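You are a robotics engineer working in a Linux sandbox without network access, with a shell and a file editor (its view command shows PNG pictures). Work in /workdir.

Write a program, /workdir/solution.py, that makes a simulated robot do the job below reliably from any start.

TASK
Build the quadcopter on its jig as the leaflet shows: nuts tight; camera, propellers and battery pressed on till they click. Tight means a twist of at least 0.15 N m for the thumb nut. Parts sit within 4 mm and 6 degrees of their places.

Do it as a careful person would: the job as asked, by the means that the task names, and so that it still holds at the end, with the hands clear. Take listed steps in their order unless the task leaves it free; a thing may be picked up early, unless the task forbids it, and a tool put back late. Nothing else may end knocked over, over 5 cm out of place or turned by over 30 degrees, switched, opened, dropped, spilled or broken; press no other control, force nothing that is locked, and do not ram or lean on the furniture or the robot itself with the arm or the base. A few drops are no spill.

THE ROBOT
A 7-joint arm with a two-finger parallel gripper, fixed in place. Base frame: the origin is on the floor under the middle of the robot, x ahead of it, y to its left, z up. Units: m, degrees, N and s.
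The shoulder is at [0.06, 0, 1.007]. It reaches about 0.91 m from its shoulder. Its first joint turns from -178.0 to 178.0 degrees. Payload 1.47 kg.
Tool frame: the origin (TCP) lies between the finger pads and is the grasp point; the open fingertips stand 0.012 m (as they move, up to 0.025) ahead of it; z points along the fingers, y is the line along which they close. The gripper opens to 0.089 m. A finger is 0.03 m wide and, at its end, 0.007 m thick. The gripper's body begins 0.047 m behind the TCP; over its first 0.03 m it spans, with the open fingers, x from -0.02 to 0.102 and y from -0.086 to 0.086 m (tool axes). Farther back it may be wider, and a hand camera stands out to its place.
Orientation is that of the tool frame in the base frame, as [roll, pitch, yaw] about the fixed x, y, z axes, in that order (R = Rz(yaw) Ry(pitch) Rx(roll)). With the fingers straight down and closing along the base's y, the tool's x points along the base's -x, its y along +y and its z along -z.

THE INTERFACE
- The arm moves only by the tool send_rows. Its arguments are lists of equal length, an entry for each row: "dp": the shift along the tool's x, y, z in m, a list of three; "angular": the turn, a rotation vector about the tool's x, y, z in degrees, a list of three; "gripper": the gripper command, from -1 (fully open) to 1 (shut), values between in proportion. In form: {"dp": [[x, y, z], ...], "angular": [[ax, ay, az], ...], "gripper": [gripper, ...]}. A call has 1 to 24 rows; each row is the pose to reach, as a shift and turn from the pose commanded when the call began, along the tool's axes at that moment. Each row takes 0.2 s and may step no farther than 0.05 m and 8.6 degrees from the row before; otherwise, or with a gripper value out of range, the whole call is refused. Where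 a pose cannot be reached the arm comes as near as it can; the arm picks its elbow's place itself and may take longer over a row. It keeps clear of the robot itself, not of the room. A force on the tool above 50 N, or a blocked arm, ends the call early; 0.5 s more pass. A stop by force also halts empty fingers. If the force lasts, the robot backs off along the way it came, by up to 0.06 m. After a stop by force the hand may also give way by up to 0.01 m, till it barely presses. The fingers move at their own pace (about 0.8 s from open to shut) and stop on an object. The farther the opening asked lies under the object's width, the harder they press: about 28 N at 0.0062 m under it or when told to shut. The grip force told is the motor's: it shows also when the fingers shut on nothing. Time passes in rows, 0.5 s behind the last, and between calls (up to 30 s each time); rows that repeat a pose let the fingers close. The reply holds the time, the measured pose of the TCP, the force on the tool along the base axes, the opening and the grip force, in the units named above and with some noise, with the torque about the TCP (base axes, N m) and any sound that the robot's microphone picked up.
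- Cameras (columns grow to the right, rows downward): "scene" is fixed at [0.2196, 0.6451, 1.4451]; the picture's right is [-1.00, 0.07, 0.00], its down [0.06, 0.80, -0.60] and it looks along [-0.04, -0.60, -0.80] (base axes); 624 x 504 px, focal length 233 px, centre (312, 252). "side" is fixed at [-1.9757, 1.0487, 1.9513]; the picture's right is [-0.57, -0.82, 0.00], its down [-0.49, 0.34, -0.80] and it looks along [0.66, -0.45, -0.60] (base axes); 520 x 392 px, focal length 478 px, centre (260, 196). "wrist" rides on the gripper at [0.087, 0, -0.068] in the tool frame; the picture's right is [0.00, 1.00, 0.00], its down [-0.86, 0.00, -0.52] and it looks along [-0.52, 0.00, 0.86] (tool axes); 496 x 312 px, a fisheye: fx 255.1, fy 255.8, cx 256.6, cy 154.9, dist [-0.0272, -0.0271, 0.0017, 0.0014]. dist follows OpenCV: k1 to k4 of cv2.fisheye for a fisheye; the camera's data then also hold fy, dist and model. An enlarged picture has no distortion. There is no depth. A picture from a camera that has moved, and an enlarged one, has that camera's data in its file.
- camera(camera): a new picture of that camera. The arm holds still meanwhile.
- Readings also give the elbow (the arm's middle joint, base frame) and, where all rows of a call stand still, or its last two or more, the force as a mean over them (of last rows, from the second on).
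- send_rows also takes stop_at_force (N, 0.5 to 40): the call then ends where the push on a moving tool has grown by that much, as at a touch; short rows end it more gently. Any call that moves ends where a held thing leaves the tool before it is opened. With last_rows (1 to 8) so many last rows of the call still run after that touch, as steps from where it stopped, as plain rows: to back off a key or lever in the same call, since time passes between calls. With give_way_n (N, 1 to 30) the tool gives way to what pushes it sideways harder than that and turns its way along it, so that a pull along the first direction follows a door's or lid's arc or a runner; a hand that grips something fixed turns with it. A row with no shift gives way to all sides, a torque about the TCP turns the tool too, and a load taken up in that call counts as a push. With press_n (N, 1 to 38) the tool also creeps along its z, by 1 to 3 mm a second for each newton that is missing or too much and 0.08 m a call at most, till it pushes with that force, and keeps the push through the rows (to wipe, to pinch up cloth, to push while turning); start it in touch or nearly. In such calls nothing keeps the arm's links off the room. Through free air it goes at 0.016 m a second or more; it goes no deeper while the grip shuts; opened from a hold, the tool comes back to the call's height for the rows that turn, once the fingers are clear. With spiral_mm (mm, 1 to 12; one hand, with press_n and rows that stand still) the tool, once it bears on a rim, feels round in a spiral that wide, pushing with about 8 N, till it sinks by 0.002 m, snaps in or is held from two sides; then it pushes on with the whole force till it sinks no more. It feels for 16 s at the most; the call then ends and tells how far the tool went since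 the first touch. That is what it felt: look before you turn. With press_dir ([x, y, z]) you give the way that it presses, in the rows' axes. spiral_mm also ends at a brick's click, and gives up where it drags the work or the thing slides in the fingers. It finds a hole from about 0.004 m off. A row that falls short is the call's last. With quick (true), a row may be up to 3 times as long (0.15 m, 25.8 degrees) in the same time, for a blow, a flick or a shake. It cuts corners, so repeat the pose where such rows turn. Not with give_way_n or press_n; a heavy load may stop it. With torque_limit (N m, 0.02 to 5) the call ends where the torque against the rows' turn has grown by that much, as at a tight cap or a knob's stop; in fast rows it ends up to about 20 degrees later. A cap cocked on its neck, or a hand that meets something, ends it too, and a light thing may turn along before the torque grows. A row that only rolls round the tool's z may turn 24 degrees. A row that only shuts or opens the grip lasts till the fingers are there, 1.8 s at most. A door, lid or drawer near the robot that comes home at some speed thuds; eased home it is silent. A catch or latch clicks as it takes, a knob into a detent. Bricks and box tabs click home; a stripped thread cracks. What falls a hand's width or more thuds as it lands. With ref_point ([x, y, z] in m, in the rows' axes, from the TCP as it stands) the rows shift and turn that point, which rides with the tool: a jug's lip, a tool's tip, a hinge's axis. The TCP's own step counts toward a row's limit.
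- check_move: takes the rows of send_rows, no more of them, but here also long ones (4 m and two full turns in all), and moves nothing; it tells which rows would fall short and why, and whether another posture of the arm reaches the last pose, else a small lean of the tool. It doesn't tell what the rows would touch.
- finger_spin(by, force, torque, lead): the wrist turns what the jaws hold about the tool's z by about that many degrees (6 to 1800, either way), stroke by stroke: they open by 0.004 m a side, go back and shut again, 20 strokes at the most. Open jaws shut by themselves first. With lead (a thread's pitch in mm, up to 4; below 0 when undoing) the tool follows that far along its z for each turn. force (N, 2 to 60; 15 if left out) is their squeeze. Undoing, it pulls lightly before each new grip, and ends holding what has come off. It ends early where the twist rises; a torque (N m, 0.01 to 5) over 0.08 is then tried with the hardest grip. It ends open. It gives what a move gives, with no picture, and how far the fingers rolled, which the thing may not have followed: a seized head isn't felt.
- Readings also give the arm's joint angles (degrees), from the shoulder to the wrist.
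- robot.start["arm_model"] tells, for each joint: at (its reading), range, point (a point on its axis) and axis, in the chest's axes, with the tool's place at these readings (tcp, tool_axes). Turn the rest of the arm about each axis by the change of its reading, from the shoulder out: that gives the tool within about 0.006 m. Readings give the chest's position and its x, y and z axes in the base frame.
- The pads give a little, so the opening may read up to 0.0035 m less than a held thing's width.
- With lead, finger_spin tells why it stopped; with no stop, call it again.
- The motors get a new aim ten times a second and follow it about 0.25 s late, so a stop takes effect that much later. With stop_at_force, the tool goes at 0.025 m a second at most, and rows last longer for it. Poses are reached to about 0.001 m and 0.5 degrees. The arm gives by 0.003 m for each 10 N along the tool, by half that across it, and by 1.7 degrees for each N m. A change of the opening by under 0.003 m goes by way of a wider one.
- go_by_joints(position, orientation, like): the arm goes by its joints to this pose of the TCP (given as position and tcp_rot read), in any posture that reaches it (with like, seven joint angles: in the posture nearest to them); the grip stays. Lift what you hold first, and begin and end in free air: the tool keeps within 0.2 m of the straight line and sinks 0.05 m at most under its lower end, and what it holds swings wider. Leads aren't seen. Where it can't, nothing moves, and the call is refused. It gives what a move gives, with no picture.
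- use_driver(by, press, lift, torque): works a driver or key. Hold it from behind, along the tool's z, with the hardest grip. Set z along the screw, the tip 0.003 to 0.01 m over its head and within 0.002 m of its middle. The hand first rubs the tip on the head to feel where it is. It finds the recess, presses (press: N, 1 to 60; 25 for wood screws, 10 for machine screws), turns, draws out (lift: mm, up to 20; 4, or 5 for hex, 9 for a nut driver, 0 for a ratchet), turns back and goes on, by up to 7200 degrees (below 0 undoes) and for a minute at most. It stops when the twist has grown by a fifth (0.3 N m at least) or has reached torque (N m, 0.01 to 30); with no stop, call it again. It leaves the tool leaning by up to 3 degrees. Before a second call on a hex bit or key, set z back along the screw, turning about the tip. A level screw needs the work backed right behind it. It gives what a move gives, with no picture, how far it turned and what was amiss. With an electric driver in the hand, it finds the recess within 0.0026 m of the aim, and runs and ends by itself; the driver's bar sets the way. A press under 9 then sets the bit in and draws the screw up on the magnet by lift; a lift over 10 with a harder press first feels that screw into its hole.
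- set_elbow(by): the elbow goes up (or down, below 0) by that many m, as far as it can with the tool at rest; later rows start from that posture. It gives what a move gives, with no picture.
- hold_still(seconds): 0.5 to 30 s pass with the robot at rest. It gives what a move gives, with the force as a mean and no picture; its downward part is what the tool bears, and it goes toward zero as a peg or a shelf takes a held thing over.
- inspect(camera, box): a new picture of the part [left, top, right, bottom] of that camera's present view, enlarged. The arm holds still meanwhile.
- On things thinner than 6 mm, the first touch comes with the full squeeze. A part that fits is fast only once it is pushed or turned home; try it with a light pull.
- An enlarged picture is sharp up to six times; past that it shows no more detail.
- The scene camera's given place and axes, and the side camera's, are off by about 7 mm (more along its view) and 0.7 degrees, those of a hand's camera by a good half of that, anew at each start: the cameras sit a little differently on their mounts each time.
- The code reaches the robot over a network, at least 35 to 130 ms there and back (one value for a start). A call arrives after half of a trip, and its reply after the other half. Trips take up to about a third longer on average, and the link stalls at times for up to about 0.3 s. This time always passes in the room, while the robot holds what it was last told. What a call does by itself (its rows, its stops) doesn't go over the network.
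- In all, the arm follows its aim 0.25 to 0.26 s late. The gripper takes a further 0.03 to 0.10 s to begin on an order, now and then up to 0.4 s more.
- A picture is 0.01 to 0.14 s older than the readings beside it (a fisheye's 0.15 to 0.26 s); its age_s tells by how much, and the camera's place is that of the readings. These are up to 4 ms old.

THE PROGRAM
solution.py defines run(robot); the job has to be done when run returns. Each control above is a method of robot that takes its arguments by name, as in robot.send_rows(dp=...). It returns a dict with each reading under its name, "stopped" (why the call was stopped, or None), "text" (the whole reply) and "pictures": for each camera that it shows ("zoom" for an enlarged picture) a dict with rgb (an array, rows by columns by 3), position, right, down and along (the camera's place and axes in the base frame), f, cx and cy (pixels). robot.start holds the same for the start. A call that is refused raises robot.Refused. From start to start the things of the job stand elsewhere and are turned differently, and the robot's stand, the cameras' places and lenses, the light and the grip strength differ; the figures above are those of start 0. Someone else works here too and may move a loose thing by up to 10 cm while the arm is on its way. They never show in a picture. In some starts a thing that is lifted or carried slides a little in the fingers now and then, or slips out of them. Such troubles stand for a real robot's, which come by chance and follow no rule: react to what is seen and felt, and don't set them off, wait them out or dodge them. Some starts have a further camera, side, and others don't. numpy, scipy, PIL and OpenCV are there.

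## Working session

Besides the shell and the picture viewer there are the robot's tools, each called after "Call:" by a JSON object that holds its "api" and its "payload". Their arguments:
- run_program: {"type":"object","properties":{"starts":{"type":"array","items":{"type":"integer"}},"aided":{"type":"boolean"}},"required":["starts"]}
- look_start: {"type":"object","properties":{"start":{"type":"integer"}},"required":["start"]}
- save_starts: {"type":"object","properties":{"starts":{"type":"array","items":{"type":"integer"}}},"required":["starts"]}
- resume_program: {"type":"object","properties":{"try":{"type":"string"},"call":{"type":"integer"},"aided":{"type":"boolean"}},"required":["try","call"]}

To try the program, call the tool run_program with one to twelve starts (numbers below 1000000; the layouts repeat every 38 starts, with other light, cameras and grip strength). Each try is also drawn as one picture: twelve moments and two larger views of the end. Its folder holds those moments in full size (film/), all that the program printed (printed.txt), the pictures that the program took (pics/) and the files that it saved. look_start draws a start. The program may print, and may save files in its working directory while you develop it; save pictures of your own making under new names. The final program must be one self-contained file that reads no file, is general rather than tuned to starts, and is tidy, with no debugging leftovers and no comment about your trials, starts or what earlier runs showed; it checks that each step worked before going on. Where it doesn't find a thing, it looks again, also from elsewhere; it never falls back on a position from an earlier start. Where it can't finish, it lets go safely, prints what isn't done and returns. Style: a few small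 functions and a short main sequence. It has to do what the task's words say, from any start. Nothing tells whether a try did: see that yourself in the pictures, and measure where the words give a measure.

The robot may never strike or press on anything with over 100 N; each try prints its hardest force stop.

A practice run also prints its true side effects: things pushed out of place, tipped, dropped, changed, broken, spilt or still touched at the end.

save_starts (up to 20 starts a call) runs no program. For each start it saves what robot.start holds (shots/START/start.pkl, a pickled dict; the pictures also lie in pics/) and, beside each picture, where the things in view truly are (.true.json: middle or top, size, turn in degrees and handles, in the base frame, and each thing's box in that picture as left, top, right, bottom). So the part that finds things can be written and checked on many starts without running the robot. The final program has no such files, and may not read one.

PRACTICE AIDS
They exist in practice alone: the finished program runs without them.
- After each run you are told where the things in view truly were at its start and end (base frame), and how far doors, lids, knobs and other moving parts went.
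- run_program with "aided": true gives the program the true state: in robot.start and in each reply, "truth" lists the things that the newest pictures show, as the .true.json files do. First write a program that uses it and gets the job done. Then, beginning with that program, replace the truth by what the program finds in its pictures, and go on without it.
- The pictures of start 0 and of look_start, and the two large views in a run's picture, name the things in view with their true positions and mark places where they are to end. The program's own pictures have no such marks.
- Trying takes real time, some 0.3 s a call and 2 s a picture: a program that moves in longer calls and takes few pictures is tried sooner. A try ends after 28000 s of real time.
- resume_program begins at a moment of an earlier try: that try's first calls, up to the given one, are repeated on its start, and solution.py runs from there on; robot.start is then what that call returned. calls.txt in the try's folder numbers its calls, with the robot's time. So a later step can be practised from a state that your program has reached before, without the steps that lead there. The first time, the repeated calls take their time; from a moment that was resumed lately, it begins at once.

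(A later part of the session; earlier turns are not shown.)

```bash
cd /workdir; cat src/b_parts.py; cat src/e_bench.py
```

```text
# ---------------------------------------------------------------- the kit (x to the front, z up from a part's underside)

SIGNS = (-1, 1)
CORNERS = list(itertools.product(SIGNS, SIGNS))
ALL_ROUND = range(0, 360, 15)
ACROSS, ALONG = (0, 180), (90, 270)

# Two opposite faces: their middle, the headings they run along, their distance, length and height,
# how much they are liked for a grip, and how far past them the fingertips may reach.
Faces = namedtuple("Faces", "middle headings width length height merit past", defaults=[0, 4])


class Kind:
    """A sort of thing: its shape, the colour it is found by, where it may be held, how many turns leave it the same,
    how else it may lie, how unsteadily, the colour of its base, from what lean it rights itself, and which other
    poses look much the same."""

    def __init__(self, name, solids, key, faces=(), turns=1, rests=(), loose=1.0, ground=None, rights=20, alike=()):
        self.name, self.shape, self.key, self.faces = name, Shape(solids), key, faces
        self.loose, self.ground, self.rights, self.alike = loose, ground, rights, [np.eye(4), *alike]
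        self.rests = [np.eye(4)] * max(2 * len(rests), 1) + [pose(turn=turn) for turn in rests]
        self.twins = pose(turn=np.outer(np.arange(turns) * 360 / turns, UP))

    def unrest(self, poses):
        """A small penalty for leaning away from the ways in which the thing lies by itself."""
        ups = np.array([R[2, :3] for R in self.rests])
        if len(self.twins) > 2:
            off = np.abs(np.arccos(np.clip(poses[:, 2, 2:3], -1, 1)) - np.arccos(ups[:, 2]))
        else:
            off = np.arccos(np.clip(poses[:, 2, :3] @ ups.T, -1, 1))
        return (0.07 * off + 0.3 * np.maximum(off - 0.45, 0) + 0.02 * (1 - ups[:, 2])).min(1)

    def apart(self, A, B):
        """How far the points of the thing lie apart in two poses, on average."""
        points = self.shape.skin[::5]
        return np.linalg.norm(carry(A @ self.twins, points) - carry(B, points), axis=2).mean(1).min()


class Thing:
    def __init__(self, kind, T, loose=True):
        self.kind, self.shape, self.T, self.loose = kind, kind.shape, T, loose
        self.parked = self.tries = 0

    @property
    def middle(self):
        return carry(self.T, self.shape.middle)

    @property
    def skin(self):
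        return carry(self.T, self.shape.skin)


def wall(colour, x, y, yaw, length, thickness, z0, z1, lead):
    """A guide wall whose inner face stands at x, y and has a lead-in at its top."""
    section = (0, z0), (thickness, z0), (thickness, z1), (lead, z1), (0, z1 - 1.3 * lead)
    return Solid(colour, carry(at(x, y, 0, yaw), [(u, s * length / 2, z) for s in SIGNS for u, z in section]))


def board(name, colour, extras):
    solids = [block(colour, 0, 0, 41, 41, 3.2, 4.8, r=3), *extras,
              *[block("any", 0, 18 * s, 16, 5, 4.8, 8) for s in SIGNS],
              *[disc("brass", 15.25 * a, 15.25 * b, 7.5, 0, 8) for a, b in CORNERS],
              *[hole(15.25 * a, 15.25 * b, 4.5, 8) for a, b in CORNERS]]
    return Kind(name, solids, colour, [Faces((0, 0, 4.5), ACROSS, 41, 34, 3)], loose=0.5,
                alike=[at(yaw=yaw) for yaw in (90, 180, 270)])


def motor_arm(colour):
    solids = [block("black", -50.2, 0, 80.5, 14, 0, 6, r=2), disc("black", 0, 0, 27.6, 0, 6),
              disc("steel", 0, 0, 22, 6, 9.4), disc(colour, 0, 0, 24, 9.4, 20.1, bevel=0.8),
              disc("steel", 0, 0, 4, 22, 30, bevel=0.8), block("white", -47.5, 0, 5, 8, 6, 8.5),
              hole(-84.5, 0, 4.3, 6), hole(-66.5, 0, 4.3, 6)]
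    faces = [Faces((x, 0, 3), ACROSS, 14, 40, 6, (-60 - x) / 100) for x in (-33, -46, -60)]
    faces += [Faces((0, 0, 14.5), ALL_ROUND, 24, 2, 10, -0.3)]
    return Kind(f"{colour} motor arm", solids, colour, faces, rests=[(95, 0, 0), (-95, 0, 0)], rights=34)


def propeller(colour, pitch):
    outline = (5, 2.5), (10, 4.8), (16, 6.6), (23, 7.5), (30, 7.1), (37, 6.3), (43, 5.3), (48, 2.4)
    blade = carry(at(z=4.4, yaw=pitch / 10) @ pose(turn=(pitch, 0, 0)), [(x, a * y, b / 2) for x, y in outline for a, b in CORNERS])
    solids = [disc(colour, 0, 0, 13.9, 0, 8.3), hole(0, 0, 5.4, 8.3),
              Solid(colour, blade), Solid(colour, blade * [-1, -1, 1])]
    faces = [Faces((0, 0, 4.3), ACROSS, 14, 2, 8.6, past=-1.8), *[Faces((24 * s, 0, 2.4), ACROSS, 14, 2, 2, -1.2) for s in SIGNS]]
    return Kind(f"{colour} propeller", solids, colour, faces, turns=2)


JIG = Kind("jig", [
    block("grey", 6, 0, 195, 195, -8, 0, bevel=0.5), block("blue", 11, 0, 122, 40, 0, 9.5),
    patch("yellow", [(88, 15.6), (88, -15.6), (101.8, 0)], 0),
    wall("blue", 80.4, 0, 0, 24, 4, 0, 14.7, 1.5), wall("blue", -58.4, 0, 180, 24, 4, 0, 14.7, 1.5),
    *[wall("blue", 8 + 58 * a, 29.4 * b, 90 * b, 10, 4, 0, 14.7, 1.5) for a, b in CORNERS],
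    *[disc("blue", 66 * a, 76 * b, 22, 0, 12.5, bevel=0.4) for a, b in CORNERS]], "blue", loose=0, ground="grey")
CARDS = [
    Kind("arm card", [
        block("tan", 0, 0, 270, 255, 0, 6),
        *[disc("black", x, 65 * s, 3.3, 6, 14) for x in (-100, -35) for s in SIGNS],
        *[block("black", x, 65 * s + y, 10, width, 6, 15.5) for x in (40, 105) for s in SIGNS
          for y, width in ((-22, 6), (38, 20))]], "tan", loose=0),
    Kind("plate card", [
        block("tan", 0, 0, 309, 247, 0, 6),
        *[disc("black", 125, y, 4, 6, 15) for y in (-95, -45, 15, 75)],
        *[block("black", x, y, 8, width, 6, 15.3) for x in (-107, -43) for y, width in ((-89.5, 40), (-3.5, 28), (77, 26))],
        *[block("tan", 52, y, 22, 22, 6, 12) for y in (-92, -20)]], "tan", loose=0)]

BOTTOM = Kind("bottom plate", [
    block("black", 11, 0, 138, 58, 0, 3, r=7.5),
    *[disc("steel", x * a, y * b, 3, 3, 8.6, bevel=0.6) for x, y in ((12, 11), (23.55, 24.8)) for a, b in CORNERS],
    *[disc("steel", 44 * s, 0, 5, 3, 49, bevel=1) for s in SIGNS],
    *[wall("orange", 68, 9.9 * s, 90 * s, 18, 2.7, 3, 10.8, 1) for s in SIGNS],
    *[wall("orange", 68 + 10.2 * s, 0, 90 - 90 * s, 18, 1.7, 3, 7.8, 0.8) for s in SIGNS]], "orange",
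    [*[Faces((x, 0, 1.5), ACROSS, 58, 40, 3, -abs(x - 11) / 100) for x in (11, -8, 32)],
     Faces((44, 0, 31), ALL_ROUND, 5, 2, 34, -0.5), Faces((-44, 0, 31), ALL_ROUND, 5, 2, 34, -0.8)])
CLAMP = Kind("clamp plate", [
    block("grey", 0, 0, 108, 44, 0, 3, r=5.2), *[hole(44 * s, 0, 5.6, 3) for s in SIGNS],
    *[disc("steel", 15.25 * a, 15.25 * b, 3, 3, 21.8, bevel=1) for a, b in CORNERS]], "grey",
    [*[Faces((x, 0, 1.5), ACROSS, 44, 40, 3, -abs(x) / 100) for x in (0, -18, 18, -34, 34)],
     *[Faces((15.25 * s, 0, 12), ACROSS, 33.5, 2, 16, -0.6) for s in SIGNS],
     *[Faces((0, 15.25 * s, 12), ALONG, 33.5, 2, 16, -0.6) for s in SIGNS]], turns=2)
TOP = Kind("top plate", [
    block("black", 0, 0, 116, 42, 0, 3, r=7.2), *[hole(44 * s, 0, 5.7, 3) for s in SIGNS],
    *[wall("orange", 0, 15.35 * s, 90 * s, 36, 3.1, 3, 9, 1.2) for s in SIGNS],
    *[wall("orange", 27.35 * s, 0, 90 - 90 * s, 20, 3.1, 3, 6.5, 1) for s in SIGNS]], "orange",
    [Faces((0, 0, 1.5), ACROSS, 42, 40, 3), Faces((0, 0, 6), ACROSS, 37, 36, 6, -0.3)], turns=2)
SPEED_BOARD = board("speed controller", "green", [
    disc("navy", 0, 0, 7, 0, 13.7).moved(pose((-19.8, 0, 4.8), (0, -90, 0))),
    *[block("black", 9 * a, 6 * b, 5.7, 4.5, 4.8, 5.7) for a in (-1, 0, 1) for b in (-1.5, -0.5, 0.5, 1.5)]])
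FLIGHT_BOARD = board("flight controller", "purple", [
    block("black", -4, 0, 12.2, 12.2, 4.8, 5.8), block("steel", 6, 0, 4, 4, 4.8, 4.85),
    patch("steel", [(7.8, 6.3), (7.8, -6.3), (16.2, 0)], 4.8)])
ARMS = {colour: motor_arm(colour) for colour in ("yellow", "red")}
PROPELLERS = {"yellow": propeller("yellow", -22), "red": propeller("red", 22)}
CAMERA = Kind("camera", [
    block("white", 0, 0, 18, 19, 0, 19.8, r=1.3, under=0.75),
    disc("black", 0, 0, 12.4, 8, 18, bevel=0.75).moved(pose((0, 0, 12.9), (0, 90, 0)))], "white",
    [Faces((0, 0, 10), ACROSS, 19, 16, 18), Faces((4.5, 0, 12.6), ALONG, 27, 8, 9, -0.6)],
    rests=[(90, 0, 0), (-90, 0, 0), (180, 0, 0), (0, -90, 0)],
    alike=[at(z=10) @ pose(turn=(angle, 0, 0)) @ at(z=-10) for angle in (90, 180, 270)])
SLEEVE = Kind("sleeve", [disc("teal", 0, 0, 11.6, 0, 23.8), hole(0, 0, 6.5, 23.8)], "teal",
              [Faces((0, 0, 12), ALL_ROUND, 12, 2, 23)], turns=12, rests=[(90, 0, 0)], rights=8)
NUT = Kind("thumb nut", [
    disc("gold", 0, 0, 13.2, 0, 4.6), disc("gold", 0, 0, 23.8, 4.6, 13), hole(0, 0, 5.7, 13), hole(0, 0, 7.2, -0.02)], "gold",
    [Faces((0, 0, 8.6), ALL_ROUND, 24, 2, 8.6, past=-2)], turns=12, rests=[(50, 0, 0), (90, 0, 0), (180, 0, 0)],
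    alike=[at(z=17.2) @ FLIP])
BATTERY = Kind("battery", [
    block("blue", 0, 0, 54, 29.7, 1.3, 23.7, r=2.6, bevel=1.7, under=0.2), block("blue", 0, 0, 44, 20, 0, 1.3)], "blue",
    [Faces((0, 0, 12), ACROSS, 30, 48, 20), Faces((0, 0, 12), ALONG, 54, 26, 20, -0.3)], turns=2)

# The leaflet's steps: a part's seat on the bottom plate, the step whose part carries it, how far it is guided there,
# from how high it may slide home by itself, how high it may stand before it is made fast, how that is done,
# and how near to which spot on its length the fingers have to hold it.
Step = namedtuple("Step", "kind seat host guided drop snug fix near", defaults=[None, (0, 99)])
ON_JIG = at(z=9.5)
MOTORS = [(colour, at(66.3 * a, 75.8 * b, 3, math.degrees(math.atan2(13.8 * b, 11.55 * a))))
          for colour, a, b in (("yellow", -1, -1), ("red", -1, 1), ("red", 1, -1), ("yellow", 1, 1))]
STEPS = [Step(BOTTOM, at(), None, 5.2, 0, 2.8),
         *[Step(ARMS[colour], seat, 0, 5.6, 0, 3.3, near=(-60, 20)) for colour, seat in MOTORS],
         Step(CLAMP, at(z=9), 0, 40, 4, 9),
         Step(SPEED_BOARD, at(z=12), 5, 19, 3, 6),
         Step(FLIGHT_BOARD, at(z=20), 5, 11, 3, 5),
         Step(CAMERA, at(68, 0, 3), 0, 7.8, 0, 3.5, "click", (0, 7)),
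         *[Step(SLEEVE, at(44 * s, 0, 12), 0, 37, 12, 16) for s in SIGNS],
         Step(TOP, at(z=36), 0, 13, 3, 5),
         *[Step(NUT, at(44 * s, 0, 39), 0, 10, 0, 7, "screw", (0, 1.5)) for s in SIGNS],
         *[Step(PROPELLERS[colour], seat @ at(z=22), 1 + k, 8, 0, 5, "click", (0, 7)) for k, (colour, seat) in enumerate(MOTORS)],
         Step(BATTERY, at(z=39), 11, 6, 0, 3, "click", (0, 7))]
FRAME, STACK = 5, 14  # how many steps there are up to the last arm, and up to the last nut
SEARCH_ORDER = [SPEED_BOARD, FLIGHT_BOARD, BOTTOM, TOP, BATTERY, SLEEVE, *PROPELLERS.values(), *ARMS.values(), NUT,
                CLAMP, CAMERA]


# ---------------------------------------------------------------- what lies on the bench

LEVEL = (20, 20, 20, 0.01, 0.01, 20)
FLAT = (20, 20, 0.3, 0.01, 0.01, 20)
SEATED = (2, 2, 0.8, 0.1, 0.1, 3)
FREE = (5, 5, 3, 8, 8, 20)
CLEAR_FIT, FAIR_FIT, POOR_FIT = 0.77, 0.64, 0.52
GRID = at(-520, -800), (900, 1400)


def on_plane(view, pixels, height):
    rays = view.rays(pixels)
    return view.eye + rays * ((height - view.eye[2]) / np.minimum(rays[:, 2], -0.05))[:, None]


def grid_points(frame, size, step):
    x, y = np.mgrid[0:size[0]:step, 0:size[1]:step]
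    return carry(frame, np.column_stack([x.ravel(), y.ravel(), np.zeros(x.size)])), x.shape


def find_jig(view):
    """The jig's likeliest pose in one picture of the bench, and its score."""
    planes = view.unexplained([])
    pixels = key_pixels(JIG, planes)
    if len(pixels) < 20:
        return None, 0

    def anywhere_below_the_shoulder(spots):
        return SHOULDER[2] - RANDOM.uniform(220, 320, len(spots))

    poses = [T for _, T in best_guesses(JIG, view, planes, pixels, anywhere_below_the_shoulder, 40000)]
    poses += [T @ at(16, 0, 0, 180) for T in poses]
    score = functools.partial(likeness, JIG.shape, view=view, planes=planes)
    return max((climb(score, T, JIG.shape.middle, view.eye, 5, (4, 0, 0, 0.6), 14) for T in poses), key=lambda r: r[1])


def find_cards(views, jig):
    """The cards that lie on both sides of the jig: their rectangles best part tan from bench top."""
    best = {}
    for yaw in range(-15, 16, 3):
        frame = jig @ at(z=-2, yaw=yaw) @ at(-350, -550)
        points, size = grid_points(frame, (700, 1100), 3)
        tan, count = np.zeros((2, len(points)), np.float32)
        for view in views:
            cells, shown = view.cells(view.project(points)), view.shows(points)
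            tan += shown * (view.planes[COLOURS.index("tan")][cells] / 255 - view.planes[COLOURS.index("table")][cells] / 255)
            count += shown
        for kind, side in itertools.product(CARDS, SIGNS):
            inside = np.pad(np.ones(((kind.shape.high - kind.shape.low)[:2] / 3).round().astype(int), np.float32), 5)
            template = (2 * inside - 1) * (1 - cv2.erode(inside, np.ones((15, 15))))
            fits = cv2.matchTemplate((tan / np.maximum(count, 1)).reshape(size), template, cv2.TM_CCORR)
            fits *= side * np.linspace(-1, 1, fits.shape[1]) > 0
            x, y = 3 * (np.unravel_index(fits.argmax(), fits.shape) + (np.array(template.shape) - 1) / 2)
            found = fits.max() / np.abs(template).sum(), kind, frame @ at(x, y, -6)
            best[kind, side] = max(best.get((kind, side), found), found, key=lambda b: b[0])
    pair = max(([best[key] for key in zip(CARDS, sides)] for sides in (SIGNS, SIGNS[::-1])), key=lambda p: p[0][0] + p[1][0])
    return [Thing(kind, refine(kind.shape, T, views, FLAT)[0], loose=False) for fit, kind, T in pair if fit > 0.4]


def table_mask(views, frame, things):
    """Which cells of a 2 mm grid show bare bench top, which mostly card, and which may be hidden by known things."""
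    points, size = grid_points(frame, GRID[1], 2)
    bare, covered = np.zeros((2, len(points)), bool)
    tan = np.zeros(len(points))
    for view in views:
        cells, shown = view.cells(view.project(points)), view.shows(points)
        table = (view.planes[COLOURS.index("table")] > 100).astype(np.uint8)
        bare |= shown & (cv2.morphologyEx(table, cv2.MORPH_OPEN, np.ones((3, 3)))[cells] > 0)
        tan += shown * (view.planes[COLOURS.index("tan")][cells] - 128.0)
        for thing in things:
            if view.shows(thing.skin).any():
                covered |= shown & view.mask(thing.shape.solids, thing.T, 3)[cells]
    _, labels, stats, _ = cv2.connectedComponentsWithStats(bare.reshape(size).astype(np.uint8))
    return np.isin(labels, 1 + np.flatnonzero(stats[1:, 4] > 300)), tan.reshape(size) > 0, covered.reshape(size)


def surroundings(views, jig, things):
    """The bench top, a wall just past its edges but for the front one, and all else that stands on it, as a relief."""
    frame = jig @ at(z=-8) @ GRID[0]
    bare, tan, covered = table_mask(views, frame, things)
    outline = cv2.approxPolyDP(cv2.convexHull(cv2.findNonZero(bare.astype(np.uint8))), 2, True)
    top = cv2.fillConvexPoly(np.zeros(bare.shape, np.uint8), outline, 1) > 0
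    strange = cv2.morphologyEx((top & ~bare & ~covered).astype(np.uint8), cv2.MORPH_OPEN, np.ones((4, 4)))
    upright = cv2.morphologyEx(strange, cv2.MORPH_OPEN, cv2.getStructuringElement(cv2.MORPH_ELLIPSE, (45, 45)))
    upright = cv2.dilate(upright, np.ones((35, 35))) * strange
    foreign = cv2.morphologyEx((tan & ~covered).astype(np.uint8), cv2.MORPH_OPEN, np.ones((7, 7)))
    foreign = cv2.morphologyEx(foreign, cv2.MORPH_CLOSE, np.ones((21, 21))) * strange
    heights = 30 * strange + 10 * foreign + np.minimum(5 * np.cumsum(upright[::-1], 0)[::-1], 290) * upright
    last = np.flatnonzero(top.sum(1) > 0.8 * top.sum(1).max())[-1] - 20
    front = (np.arange(len(top))[:, None] > last) & top[last]
    skirting = cv2.dilate(top.astype(np.uint8), np.ones((15, 15))) > 0
    heights = np.where(top, heights, np.where(front | skirting, -200, 1500)).astype(np.float32)
    return Relief(frame, cv2.resize(heights, GRID[1][::-1], interpolation=cv2.INTER_NEAREST))


class Scene:
    """The fixtures and parts that have been found, and the room around them."""

    def __init__(self, jig, views):
        self.jig = Thing(JIG, jig, loose=False)
        self.things = [self.jig, *find_cards(views, jig)]
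        self.table = jig[2, 3] - 8
        self.chart(views)

    def chart(self, views):
        self.backdrop = surroundings(views, self.jig.T, self.things)
        standing = self.backdrop.heights > 35
        self.clear = Relief(self.backdrop.frame, cv2.erode(standing.astype(np.float32), np.ones((21, 21))) * 999
                            + (cv2.dilate(self.backdrop.heights, np.ones((41, 41))) < -100) * np.float32(999))
        self.elbow_room = Relief(self.backdrop.frame, cv2.distanceTransform(np.uint8(self.backdrop.heights < 120), cv2.DIST_L2, 5))
        self.bare = Relief(self.backdrop.frame, np.zeros_like(self.backdrop.heights))
        self.reserve()

    def reserve(self):
        """Chart where the quadcopter will stand, with room for the fingers, and where no part is to be parked."""
        self.finished = [Thing(step.kind, self.jig.T @ ON_JIG @ step.seat, loose=False) for step in STEPS]
        self.workplace = self.bare.with_things(self.finished).widened(18)
        self.no_parking = self.workplace.widened(16)

    def loose(self, kind=None):
        return [t for t in self.things if t.loose and kind in (None, t.kind)]

    def missing(self, kind):
        return sum(step.kind is kind for step in STEPS) - sum(t.kind is kind for t in self.things)

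    def relief(self, *without):
        return self.backdrop.with_things([t for t in self.things if t not in without])

    def ground(self):
        """What a loose part can lie on, without the pins and a little short of the edges."""
        ground = self.bare.with_things([t for t in self.things if not t.loose])
        return Relief(ground.frame, cv2.erode(ground.heights, np.ones((7, 7))))

    def room(self, *without):
        return Room(self.relief(*without), carry(self.jig.T, (20, 0, -8)))

    def forget_clutter(self):
        """Drop the small unexplained spots from the chart: they are loose parts, or their shadows."""
        heights = self.backdrop.heights
        large = cv2.dilate((heights > 35).astype(np.uint8), np.ones((61, 61))) > 0
        heights[(heights == 30) & ~large] = 0

    def avoid(self, points):
        """Keep away from here when parking: something is there that has not been seen."""
        self.no_parking.heights[self.no_parking.cells(carry(self.no_parking.into, points))] = 999
        self.no_parking = self.no_parking.widened(2)

    def in_the_way(self):
        """The loose parts that lie where the quadcopter or the fingers around it will be, the highest first."""
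        things = [t for t in self.loose() if self.workplace.under(t.skin).max() > self.table + 1]
        return sorted(things, key=lambda t: -t.skin[:, 2].mean())

    def neighbours(self, thing, within=40):
        """The other loose parts near this one, the nearest first."""
        gaps = {t: cKDTree(t.skin[:, :2]).query(thing.skin[:, :2])[0].min() for t in self.loose() if t is not thing}
        return sorted((t for t in gaps if gaps[t] < within), key=gaps.get)

    def lying_on(self, thing):
        """A loose part that lies across this one, if there is any."""
        own = self.bare.with_things([thing]).heights
        for other in self.neighbours(thing, 8):
            theirs = self.bare.with_things([other]).heights
            both = (own > 0) & (theirs > 0)
            if both.sum() > 12 and np.median((theirs - own)[both]) > 0:
                return other
        return None

    def burden(self, thing):
        """How awkward the thing is to get at."""
        return (50 * bool(self.lying_on(thing)) + 10 * len(self.neighbours(thing, 12)) + tilt_of(thing.T)
                + 60 * thing.tries - 300 * (thing in self.in_the_way()))

    def confirm(self, thing, views, view):
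        """Whether a last view from close by still shows the thing in its place; if so, it is measured with that view too."""
        T, found = refine(thing.shape, thing.T, [view], (1, 1, 1, 1, 1, 1), self.around(thing), reaches=(8, 5, 3))
        if found < 0.35 or thing.kind.apart(T, thing.T) > 2.5:
            return False
        thing.T, _ = refine(thing.shape, thing.T, [view, *views], FREE, self.around(thing), reaches=(5, 3, 2))
        return True

    def seated(self, thing, views, within=2.4):
        """Whether the views show the thing lying flat in the seat where it is thought to be; if so, it is measured there."""
        fit = functools.partial(refine, thing.shape, views=views, others=self.around(thing))
        T, found = fit(thing.T, spread=SEATED, reaches=(10, 7, 5, 3, 2))
        rival = max(fit(shifted(thing.T, lift * UP), spread=FREE)[1] for lift in (0, 4))
        self.check = T, found, rival
        if found < max(0.45, rival - 0.12) or thing.kind.apart(T, thing.T) > within:
            return False
        thing.T = shifted(T, (thing.T - T)[:3, 3] * UP)
        return True

    def around(self, thing):
        """What may hide a part of this thing."""
        return [(t.shape.solids, t.T) for t in self.things if t is not thing and t.kind not in CARDS
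                and np.linalg.norm(t.middle - thing.middle) < t.shape.radius + thing.shape.radius + 20]

    def settle(self, thing, views, planes, ground, size):
        """Move the thing to where it fits the views best, and tell how well it fits there."""
        kind, points = thing.kind, thing.shape.skin[::max(len(thing.shape.skin) // 120, 1)]

        def looks(poses):
            return np.mean([likeness(kind.shape, poses, view, planes[view]) for view in views], 0)

        def odds(poses):
            gap = ground.gap(poses, points)
            sunk, afloat = np.clip(-gap - 1, 0, 6), np.maximum(gap - 1, 0)
            return -kind.unrest(poses) - (0.035 if len(views) > 1 else 0.012) * sunk - 0.003 * afloat

        if size:
            thing.T, _ = climb(lambda T: looks(T) + odds(T), thing.T, kind.shape.middle, views[0].eye, size, (2, 3, 3, 2), 11)
        thing.T, found = refine(kind.shape, thing.T, views, FREE, self.around(thing))
        if len(kind.twins) > 2 and 20 < tilt_of(thing.T) < 160:
            thing.T = thing.T @ at(yaw=bearing(thing.T[2]) - 90)
        fits = np.array([looks(thing.T[None])[0], found])
        fit = (np.sum(fits - 0.7 * np.maximum(fits - (0.85, 0.75), 0)) + odds(thing.T[None])[0]) / 1.6
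        if len(views) == 1:
            sight = views[0].eye - thing.middle
            thing.T = shifted(thing.T, sight / sight[2] * np.clip(-ground.gap(thing.T, points) - 0.5, 0, 6))
        return fit

    @staticmethod
    def views_of(thing, views, least=0.0):
        """Up to three of the views that show the most of this thing."""
        shares = np.array([view.shows(thing.skin).mean() for view in views])
        ranks = shares - [0.02 * np.linalg.norm((thing.middle - view.eye)[:2]) / 100 for view in views]
        return [views[k] for k in np.argsort(-ranks)[:3] if shares[k] >= max(0.8 * shares.max(), least)]

    def search(self, kind, views, ground, least_area=25):
        """The likeliest thing of this kind in what the views leave unexplained, and how well it fits."""
        planes, guessed = {view: view.unexplained(self.things) for view in views}, []
        for view in views:
            scale = (view.eye[2] - self.table) / view.f
            pixels = key_pixels(kind, planes[view], 2 * (kind.shape.radius / scale) ** 2)
            spots = on_plane(view, pixels, self.table + 8)
            off = [np.linalg.norm((spots - v.eye)[:, :2], axis=1) + 999 * ~v.shows(spots) for v in views]
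            screened = np.max([self.clear.under(on_plane(view, pixels, self.table + z)) for z in (8, 60, 120)], 0)
            pixels = pixels[(np.argmin(off, 0) == views.index(view)) & (screened < self.table + 1)]
            area = len(pixels) * scale ** 2
            if area > least_area:
                count = int(np.clip(area * 8, 4000, 30000))
                guessed += best_guesses(kind, view, planes[view], pixels, ground.under, count)
        best = None, 0
        for score, T in sorted(guessed, key=lambda g: -g[0])[:7]:
            if score > max(0.3, best[1] - 0.3):
                for other in kind.alike:
                    thing = Thing(kind, T @ other)
                    fit = self.settle(thing, self.views_of(thing, views), planes, ground, 3)
                    best = max(best, (thing, fit), key=lambda b: b[1])
        return best

    def measure(self, thing, views, ground, afresh):
        """Fit a loose part to the views anew, or forget it if they show that it has gone."""
        self.things.remove(thing)
        planes = {view: view.unexplained(self.things) for view in views}
        trials = [Thing(thing.kind, thing.T) for _ in range(2)]
        fits = [(self.settle(t, views, planes, ground, size), t) for t, size in zip(trials, (0, 3))]
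        if afresh:
            other, fit = self.search(thing.kind, views, ground)
            fits += [(fit - 0.002 * np.linalg.norm(other.middle - thing.middle), other)] if other else []
        fit, best = max(fits, key=lambda f: f[0])
        if fit > POOR_FIT:
            thing.T, thing.fit = best.T, fit
            self.things.append(thing)

    def discover(self, kind, views, ground, bar):
        """Note one more thing of this kind if the views show it; with none missing, one out of view was moved here."""
        unseen = [t for t in self.loose(kind) if not self.views_of(t, views, 0.75)]
        if not self.missing(kind) and not (unseen and kind.key in HUES and bar == CLEAR_FIT):
            return False
        thing, fit = self.search(kind, views, ground, 25 if self.missing(kind) else 70)
        if fit < bar:
            return False
        if not self.missing(kind):
            moved = min(unseen, key=lambda t: distance(t.T, thing.T))
            if np.linalg.norm(moved.middle - thing.middle) > 130 or self.no_parking.under(thing.middle) > self.table + 1:
                return False
            self.things.remove(moved)
        thing.fit = fit
        self.things.append(thing)
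        return True

    def update(self, views, afresh=None, bars=(CLEAR_FIT, FAIR_FIT)):
        """Measure the loose parts in these views, and look for further ones, the plain cases first."""
        ground = self.ground()
        for thing in sorted(self.loose(), key=lambda t: t is afresh) if views else ():
            seeing = self.views_of(thing, views, 0.5 if thing is afresh else 0.75)
            if seeing:
                self.measure(thing, seeing, ground, thing is afresh)
        for bar, kind in itertools.product(bars, SEARCH_ORDER) if views else ():
            for _ in range(2):
                if not self.discover(kind, views, ground, bar):
                    break
```

```bash
cd /workdir; tmp/lg 021_start46 200 | grep -n -E "turned|TIGHT|STEP|!!" | head -70; for s in 57 43 47 48 51 40 41 53 49; do echo == $s; tmp/lg 021_start$s 200 | grep -E "turned|TIGHT" | grep -v "(23, 0.2)" | awk '{ if ($3=="turned") printf "%s ", $4; else printf "| %s\n", $4}'; done
```

```text
23:  61   90.0 ==== STEP 0 bottom plate real 176 cpu 27 mem 350
48: 125  225.0 ==== STEP 1 yellow motor arm real 353 cpu 35 mem 508
59: 151  264.3 ==== STEP 2 red motor arm real 407 cpu 37 mem 508
70: 180  312.1 ==== STEP 3 red motor arm real 473 cpu 39 mem 508
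81: 206  355.1 ==== STEP 4 yellow motor arm real 526 cpu 41 mem 508
92: 237  403.8 ==== STEP 5 clamp plate real 586 cpu 43 mem 508
111: 291  494.3 ==== STEP 6 speed controller real 682 cpu 47 mem 508
122: 317  536.7 ==== STEP 7 flight controller real 732 cpu 49 mem 508
133: 344  579.7 ==== STEP 8 camera real 783 cpu 51 mem 508
143: 365  613.5 ==== STEP 9 sleeve real 832 cpu 53 mem 508
154: 397  672.2 ==== STEP 10 sleeve real 926 cpu 55 mem 508
165: 425  719.2 ==== STEP 11 top plate real 988 cpu 56 mem 508
176: 451  759.7 ==== STEP 12 thumb nut real 1049 cpu 58 mem 508
192: 493  836.7 turned 292 of 292 (23, 0.2) M -0.02
193: 499  847.6 turned 288 of 288 (23, 0.2) M 0.01
194: 505  858.4 turned 285 of 285 (23, 0.2) M -0.06
195: 511  868.8 turned 286 of 286 (23, 0.2) M 0.04
196: 517  879.4 turned 286 of 286 (23, 0.2) M 0.03
197: 523  890.1 turned 286 of 286 (23, 0.2) M 0.00
198: 529  898.8 turned 79 of 79 (23, 0.2) M 0.03
201: 536  907.9 ==== STEP 13 thumb nut real 1360 cpu 62 mem 508
210: 556  941.5 turned 296 of 296 (23, 0.2) M 0.01
211: 562  952.7 turned 300 of 300 (23, 0.2) M 0.02
212: 568  963.4 turned 298 of 298 (23, 0.2) M 0.01
213: 574  974.0 turned 298 of 298 (23, 0.2) M 0.01
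214: 580  984.6 turned 298 of 298 (23, 0.2) M -0.04
215: 586  995.3 turned 298 of 298 (23, 0.2) M 0.03
219: 603 1027.1 turned 300 of 300 (13, 0.24) M -0.02
220: 609 1040.8 turned 298 of 298 (13, 0.23299999999999998) M 0.12
221: 615 1056.6 turned 299 of 299 (13, 0.22599999999999998) M 0.17
222: 621 1067.8 turned 114 of 298 (13, 0.219) M -0.01
223: 627 1077.8 turned 116 of 299 (13, 0.212) M -0.02
224: 633 1085.0 turned 27 of 298 (13, 0.205) M -0.01
225: 636 1088.3 TIGHT False
227: 644 1103.9 turned 299 of 299 (13, 0.24) M 0.07
228: 650 1119.9 turned 286 of 286 (13, 0.23299999999999998) M 0.15
229: 656 1129.0 turned 45 of 286 (13, 0.22599999999999998) M 0.03
230: 662 1143.0 turned 296 of 296 (13, 0.219) M 0.08
231: 668 1152.2 turned 46 of 286 (13, 0.212) M 0.02
232: 674 1159.0 turned 28 of 296 (13, 0.205) M 0.00
233: 677 1162.5 TIGHT False
235: 685 1181.0 turned 300 of 300 (13, 0.24) M 0.21
236: 691 1191.8 turned 89 of 299 (13, 0.23299999999999998) M -0.03
237: 697 1206.9 turned 300 of 300 (13, 0.22599999999999998) M 0.21
238: 703 1217.5 turned 88 of 298 (13, 0.219) M -0.03
239: 709 1224.7 turned 31 of 300 (13, 0.212) M -0.03
240: 712 1228.0 TIGHT False
242: 720 1246.7 turned 299 of 299 (13, 0.24) M 0.05
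243: 726 1256.1 turned 47 of 285 (13, 0.23299999999999998) M -0.02
244: 732 1270.5 turned 296 of 296 (13, 0.22599999999999998) M 0.05
245: 738 1280.2 turned 46 of 284 (13, 0.219) M 0.01
246: 744 1294.2 turned 296 of 296 (13, 0.212) M -0.03
247: 750 1303.4 turned 46 of 285 (13, 0.205) M -0.01
248: 756 1310.4 turned 30 of 296 (13, 0.2) M 0.09
249: 759 1313.7 TIGHT False
251: 767 1332.3 turned 300 of 300 (13, 0.24) M 0.11
252: 773 1348.3 turned 298 of 298 (13, 0.23299999999999998) M 0.09
253: 779 1365.0 turned 298 of 298 (13, 0.22599999999999998) M 0.06
254: 785 1374.8 turned 32 of 298 (13, 0.219) M 0.03
255: 788 1378.1 TIGHT False
257: 796 1396.9 turned 299 of 299 (13, 0.24) M 0.03
258: 802 1408.7 turned 133 of 285 (13, 0.23299999999999998) M -0.03
259: 808 1418.1 turned 82 of 290 (13, 0.22599999999999998) M 0.03
260: 814 1428.8 turned 143 of 294 (13, 0.219) M 0.02
261: 820 1436.4 turned 26 of 290 (13, 0.212) M -0.02
262: 823 1439.7 TIGHT False
264: 831 1458.5 turned 300 of 300 (13, 0.24) M 0.04
265: 837 1467.5 turned 33 of 297 (13, 0.23299999999999998) M 0.04
266: 840 1470.8 TIGHT False
268: 848 1489.6 turned 299 of 299 (13, 0.24) M -0.01
== 57
300 296 31 | False
300 296 119 32 | False
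12 | True
== 43
299 288 48 8 | False
299 68 8 | False
16 | True
== 47
300 236 14 | False
300 118 16 | False
4 | True
== 48
300 291 65 20 | False
299 72 11 | False
29 | True
== 51
300 250 24 | False
300 76 8 | False
7 | True
== 40
300 292 70 25 | False
299 78 10 | False
3 | True
== 41
300 299 54 5 | False
300 66 26 | False
3 | True
== 53
300 269 10 | False
300 145 12 | False
48 48 20 | False
22 | True
== 49
300 274 55 26 | False
300 74 8 | False
8 | True
```

```bash
cd /workdir; cat src/c_arm.py
```

```text
# ---------------------------------------------------------------- the arm and the room it has

SHOULDER = np.array([60.0, 0.0, 1007.0])
HAND_CAMERA = from_axes((0, 1, 0), (-0.856, 0, -0.517), (-0.517, 0, 0.856), (86.7, 0, -68.4))
FULL_OPEN = 89.0
NOTHING = np.zeros((0, 3))


class Trouble(Exception):
    """A step did not work out."""


def tip_reach(opening):
    """How far the fingertips stand ahead of the TCP; they swing on 55 mm links."""
    return np.sqrt(55 ** 2 - (opening / 2 - 9) ** 2) - 30


def finger_boxes(opening):
    """The fingers and their links as (x0, x1, y0, y1, z0, z1) in the tool frame."""
    y, z = opening / 2, tip_reach(opening)
    one = [(-16, 16, y, y + 7, z - 15, z), (-16, 16, y, y + 13, z - 43, z - 15),
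           (-20, 20, y, y + 19, z - 55, z - 43), (-20, 20, y, y + 38, -77, z - 55)]
    return one + [(x0, x1, -y1, -y0, z0, z1) for x0, x1, y0, y1, z0, z1 in one]


BODY_BOXES = [(-22, 22, -60, 60, -77, -47), (-38, 38, -60, 60, -135, -77), (70, 103, -18, 18, -105, -55),
              (-70, -38, -22, 22, -135, -85), (-50, 50, -50, 50, -185, -135), (-75, 75, -75, 75, -300, -185)]


def box_points(boxes, step):
    """Points on the leading faces and the long edges of boxes."""
    points = []
    for x0, x1, y0, y1, z0, z1 in boxes:
        def span(a, b, gap):
            return np.linspace(a, b, int((b - a) / gap) + 2)
        points += itertools.product(span(x0, x1, step), span(y0, y1, step), [z1])
        points += itertools.product((x0, x1), (y0, y1), span(z0, z1, 2 * step))
    return np.array(points)


@functools.lru_cache(64)
def finger_points(opening):
    boxes = finger_boxes(opening)
    return np.vstack([box_points(boxes[::4], 3.6), box_points(boxes[1::4] + boxes[2::4] + boxes[3::4], 8)])


BODY_POINTS = np.vstack([box_points(BODY_BOXES[:4], 14), box_points(BODY_BOXES[4:], 80)])


def finger_solids(opening):
    return [Solid("hand", list(itertools.product(b[:2], b[2:4], b[4:]))) for b in finger_boxes(opening)]


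def posture(T):
    """For tool poses, with the elbow up: whether they can be reached, the arm's stretch and its last joint."""
    z = T[..., :3, 2]
    flange = T[..., :3, 3] - 246.8 * z - SHOULDER
    forearm = out = unit(flange * [1, 1, 0])
    for _ in range(4):
        ahead = unit(forearm - z * np.sum(forearm * z, -1, keepdims=True))
        wrist = flange - 76 * ahead
        stretch = np.linalg.norm(wrist, axis=-1)
        bend = np.arccos(np.clip((351.2 ** 2 + stretch ** 2 - 297.7 ** 2) / (702.4 * stretch), -1, 1))
        rise = (np.arcsin(wrist[..., 2] / stretch) - bend - 0.2225)[..., None]
        forearm = unit(wrist * [1, 1, 0]) * np.cos(rise) + UP * np.sin(rise)
    roll = np.degrees(np.arctan2(-np.sum(ahead * T[..., :3, 1], -1), np.sum(ahead * T[..., :3, 0], -1)))
    fine = (stretch < 640) & (stretch > 150) & (np.sum(forearm * z, -1) < 0.975) & (np.sum(ahead * out, -1) > 0.2)
    return fine, stretch, roll


def pointing_down(heading, lean=(0, 0, 0)):
    """The tool turned so that its camera stands out toward heading, then leaned by a rotation vector."""
    return pose(turn=lean) @ pose(turn=np.multiply.outer(heading, UP)) @ FLIP


def heading_and_lean(T):
    axis = np.cross(-UP, T[:3, 2])
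    lean = unit(axis) * math.degrees(math.atan2(np.linalg.norm(axis), -T[2, 2]))
    return bearing((pose(turn=-lean) @ T)[:3, 0]), lean


def between(A, B, step=45.0, extra_turn=0, turn_step=7.5):
    """Poses from A (left out) to B, near enough to each other to be rows."""
    (h0, lean0), (h1, lean1) = heading_and_lean(A), heading_and_lean(B)
    turn = wrap(h1 - h0) + extra_turn
    count = max(np.linalg.norm(B[:3, 3] - A[:3, 3]) / step, math.hypot(turn, np.linalg.norm(lean1 - lean0)) / turn_step)
    t = np.linspace(0, 1, int(count) + 2)[1:]
    poses = pointing_down(h0 + turn * t, lean0 + np.outer(t, lean1 - lean0))
    return list(shifted(poses, A[:3, 3] + np.outer(t, B[:3, 3] - A[:3, 3])))


class Relief:
    """The height of whatever stands in the room, on a millimetre grid that starts at the frame's origin."""

    def __init__(self, frame, heights):
        self.frame, self.heights, self.into = frame, heights, inv(frame)

    def cells(self, local):
        index = (local[..., :2] + 0.5).astype(np.int32)
        return tuple(np.clip(index[..., k], 0, self.heights.shape[k] - 1) for k in (0, 1))

    def with_things(self, things):
        heights = self.heights.copy()
        for thing in things:
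            for area, top in solid_tops(thing.shape, (self.into @ thing.T).tobytes(), heights.shape):
                np.maximum(heights[area], top, out=heights[area])
        return Relief(self.frame, heights)

    def widened(self, by):
        return Relief(self.frame, cv2.dilate(self.heights, cv2.getStructuringElement(cv2.MORPH_ELLIPSE, (2 * by + 1,) * 2)))

    def under(self, points):
        return self.heights[self.cells(carry(self.into, points))] + self.frame[2, 3]

    def gap(self, poses, points):
        """The least height of the points over the relief, for each pose."""
        placed = carry((self.into @ poses).astype(np.float32), points.astype(np.float32))
        return (placed[..., 2] - self.heights[self.cells(placed)]).min(-1)


class Room:
    """A relief with a narrow and a wide margin, and the middle of the bench top."""

    def __init__(self, relief, middle):
        self.near, self.wide, self.middle = relief.widened(1), relief.widened(10), middle


@functools.lru_cache(96)
def solid_tops(shape, placement, size):
    """The grid area and the top surface of each of a shape's solids."""
    T, tops = np.frombuffer(placement).reshape(4, 4), []
    for solid in shape.solids:
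        corners, planes = carry(T, solid.corners), solid.planes @ inv(T)
        low, high = (np.clip(c[:2], 0, size).astype(int) for c in (corners.min(0), corners.max(0) + 2))
        x, y = np.ogrid[low[0]:high[0], low[1]:high[1]]
        top, bottom = corners[:, 2].max(), corners[:, 2].min()
        for a, b, c, d in planes:
            level = (0.3 * math.hypot(a, b) - d - a * x - b * y) / (c if abs(c) > 1e-6 else 1e-6)
            top, bottom = (np.minimum(top, level), bottom) if c > -1e-6 else (top, np.maximum(bottom, level))
        tops.append((np.s_[low[0]:high[0], low[1]:high[1]], np.where(top >= bottom, top, -999).astype(np.float32)))
    return tops


class Arm:
    """The robot's controls in millimetres and base-frame poses."""

    def __init__(self, robot):
        self.robot, self.lens = robot, robot.start["pictures"]["wrist"]
        self.grip, self.clicked = -1.0, False
        self.note(robot.start)
        self.mount = inv(self.T) @ camera_pose(self.lens)

    def note(self, reply, aim=None):
        """Take in a reply. Readings scatter about the commanded pose, so that is followed by a running average."""
        self.reply = reply
        self.T = pose(np.array(reply["position"]) * 1000,
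                      Rotation.from_euler("xyz", reply["tcp_rot"], degrees=True).as_rotvec(degrees=True))
        self.opening, self.force = reply["opening"] * 1000, np.array(reply["ft_force"])
        self.swivel, self.wrist, self.twist = reply["joint angles"][0], reply["joint angles"][6], reply["moment"][2]
        for sound in re.findall("snap|click|pop", " ".join(re.findall("heard: (.*)", reply["text"]))):
            self.clicked = sound != "pop"
        if aim is None or reply["stopped"] or distance(aim, self.T) > 2.5 or angle_between(aim, self.T) > 1.5:
            self.aim, self.doubt = self.T, 1.0
        elif aim is not self.aim:
            doubt = self.doubt + 0.08 + (distance(aim, self.aim) / 150) ** 2
            self.doubt, off = doubt / (1 + doubt), inv(aim) @ self.T
            self.aim = aim @ pose(self.doubt * off[:3, 3], min(self.doubt, 0.5) * turn_of(off))
        return reply["stopped"]

    def rows(self, poses, **options):
        """Send up to 24 poses as rows, and tell why the call stopped early, if it did."""
        steps = inv(self.aim) @ np.array(poses)
        reply = self.robot.send_rows(dp=(steps[:, :3, 3] / 1000).round(6).tolist(), angular=turn_of(steps).round(4).tolist(),
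                                     gripper=[self.grip] * len(steps), **options)
        return self.note(reply, poses[-1])

    def relax(self):
        """Give way to what pushes and twists the tool, by as much as the arm is bent by it."""
        if np.linalg.norm(self.force) > 2:
            self.line(shifted(turned(self.aim, 1.7 * self.twist), self.force / (6.7, 6.7, 3.3)))

    def roll(self, by, step, **options):
        """Turn about the fingers' axis, clockwise as seen along them."""
        angles = np.linspace(0, by, int(abs(by) / step) + 2)[1:]
        reply = self.robot.send_rows(dp=[[0, 0, 0]] * len(angles), angular=np.outer(angles, UP).round(3).tolist(),
                                     gripper=[self.grip] * len(angles), **options)
        return self.note(reply, None if options else self.aim @ at(yaw=by))

    def follow(self, poses, rest=0, **options):
        poses = list(poses) + [poses[-1]] * rest
        while poses:
            poses = between(self.aim, poses[0], 48)[:-1] + poses
            stopped = self.rows(poses[:22], **options)
            miss = distance(self.T, poses[:22][-1])
            poses = poses[22:]
            if stopped or miss > 15:
                return stopped or "out of reach"
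        return None

    def line(self, T, step=45.0, rest=0, **options):
        return self.follow(between(self.aim, T, step), rest, **options)

    def creep(self, T, stages=3, **options):
        """Go to a near pose in several calls, each of which takes out some of what the arm is off by."""
        for left in range(stages, 0, -1):
            stopped = self.line(shifted(T, (self.aim - T)[:3, 3] * (left - 1) / left), step=4, **options)
            if stopped:
                return stopped
        return None

    def aim_fingers(self, opening):
        self.grip = float(np.clip(1 - 2 * opening / FULL_OPEN, -1, 1))

    def fingers(self, opening):
        self.aim_fingers(opening)
        self.rows([self.aim] * 2)

    def route(self, goal, room, load=NOTHING, opening=None):
        """The lowest free way to the goal, drawing back toward the middle of the bench if need be: its rise and its rest,
        on which the fingers may go to a new opening. None without one."""
        fingers = [finger_points(round(width))[::2] for width in np.linspace(self.opening, opening or self.opening, 3)]
        before, after, points = (np.vstack([BODY_POINTS, load[::2], *some]) for some in (fingers[:1], fingers[2:], fingers))

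        def raised(T, inward, height):
            T = shifted(T, (room.middle - T[:3, 3]) * [inward, inward, 0])
            return shifted(T, UP * max(0, room.middle[2] + height - carry(T, points)[:, 2].min()))

        for first, last in sorted(itertools.product((0, 0.15, 0.3, 0.6, 1), repeat=2), key=sum):
            for extra, height in itertools.product((0, -360, 360), (40, 55, 70, 90, 115)):
                A, B = raised(self.T, first, height), raised(goal, last, height)
                rise, rest = between(self.T, A), between(A, B, 45, extra) + between(B, goal)
                fine, stretch, rolls = posture(np.array(rise + rest))
                rolls = np.unwrap(rolls, period=360)
                rolls += 360 * round((self.wrist - rolls[0]) / 360)
                if (np.abs(rolls).max() < max(186, abs(rolls[0]) + 3) and stretch.max() < 645
                        and (fine | (stretch > 600))[2:].all()
                        and room.wide.gap(np.array([A, *between(A, B, 12, extra, 3)]), points).min() > 8
                        and (not first or room.near.gap(np.array(between(self.T, A, 6)), before).min() > -1)
                        and (not last or room.near.gap(np.array(between(B, goal, 6)), after).min() > -1)):
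                    return rise, rest
        return None

    def travel(self, goal, room, load=NOTHING, opening=None):
        """Go to the goal over whatever is in the way; the fingers change their opening only once they are clear."""
        if abs(self.swivel) > (160 if len(load) else 135):
            self.line(shifted(self.T, 110 * UP))
            self.unfold(shifted(pointing_down(bearing(room.middle - SHOULDER)), room.middle + 330 * UP))
        way = self.route(goal, room, load, opening)
        if not way:
            raise Trouble("there is no free way for the arm")
        rise, rest = way
        if opening:
            if abs(opening - self.opening) > 3 and distance(rise[-1], self.T) > 2:
                self.follow(rise)
            self.aim_fingers(opening)
            rise = rise[-1:]
        stopped = self.follow(rise + rest, rest=2)
        if stopped:
            raise Trouble(f"the arm did not get to its goal: {stopped}")
        elbow, wrist = np.array(self.reply["elbow"]) * 1000 - SHOULDER, carry(self.T, (0, 0, -247)) - SHOULDER
        if abs(np.cross(unit(wrist * [1, 1, 0]), elbow)[2]) > 110 and abs(posture(self.T)[2]) < 165:
            self.note(self.robot.set_elbow(by=0.3))
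            self.line(goal, rest=2)

    def unfold(self, goal):
        """Go to a goal high over the bench, and take the posture with the elbow up there."""
        self.line(shifted(self.T, goal[:3, 3] - self.T[:3, 3]))
        like = [bearing(goal[:3, 3] - SHOULDER), -15, 0, 115, 0, 75, posture(goal)[2]]
        self.note(self.robot.go_by_joints(position=(goal[:3, 3] / 1000).tolist(), like=np.array(like).tolist(),
                                          orientation=Rotation.from_matrix(goal[:3, :3]).as_euler("xyz", degrees=True).tolist()))
        self.line(goal, rest=2)

    def picture(self, points):
        """An enlarged picture from the hand camera that takes in these points, as far as it sees them."""
        seen = carry(inv(self.T @ self.mount), points)
        seen = seen[:, :2] / np.maximum(seen[:, 2:], 10)
        middle, half = (seen.min(0) + seen.max(0)) / 2, np.ptp(seen, axis=0).max() / 2
        lens = self.lens
        matrix = np.array([[lens["f"], 0, lens["cx"]], [0, lens["fy"], lens["cy"]], [0, 0, 1]])
        corners = middle + half * np.array([[[-1, -1], [-1, 1], [1, -1], [1, 1.0]]])
        u, v = cv2.fisheye.distortPoints(corners, matrix, np.array(lens["dist"]))[0].T
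        rows, columns = lens["rgb"].shape[:2]
        box = np.clip([u[:2].max(), v[::2].max(), u[2:].min() + 1, v[1::2].min() + 1], 0, [columns, rows] * 2)
        return self.robot.inspect(camera="wrist", box=[int(b) for b in box])["pictures"]["zoom"]
```

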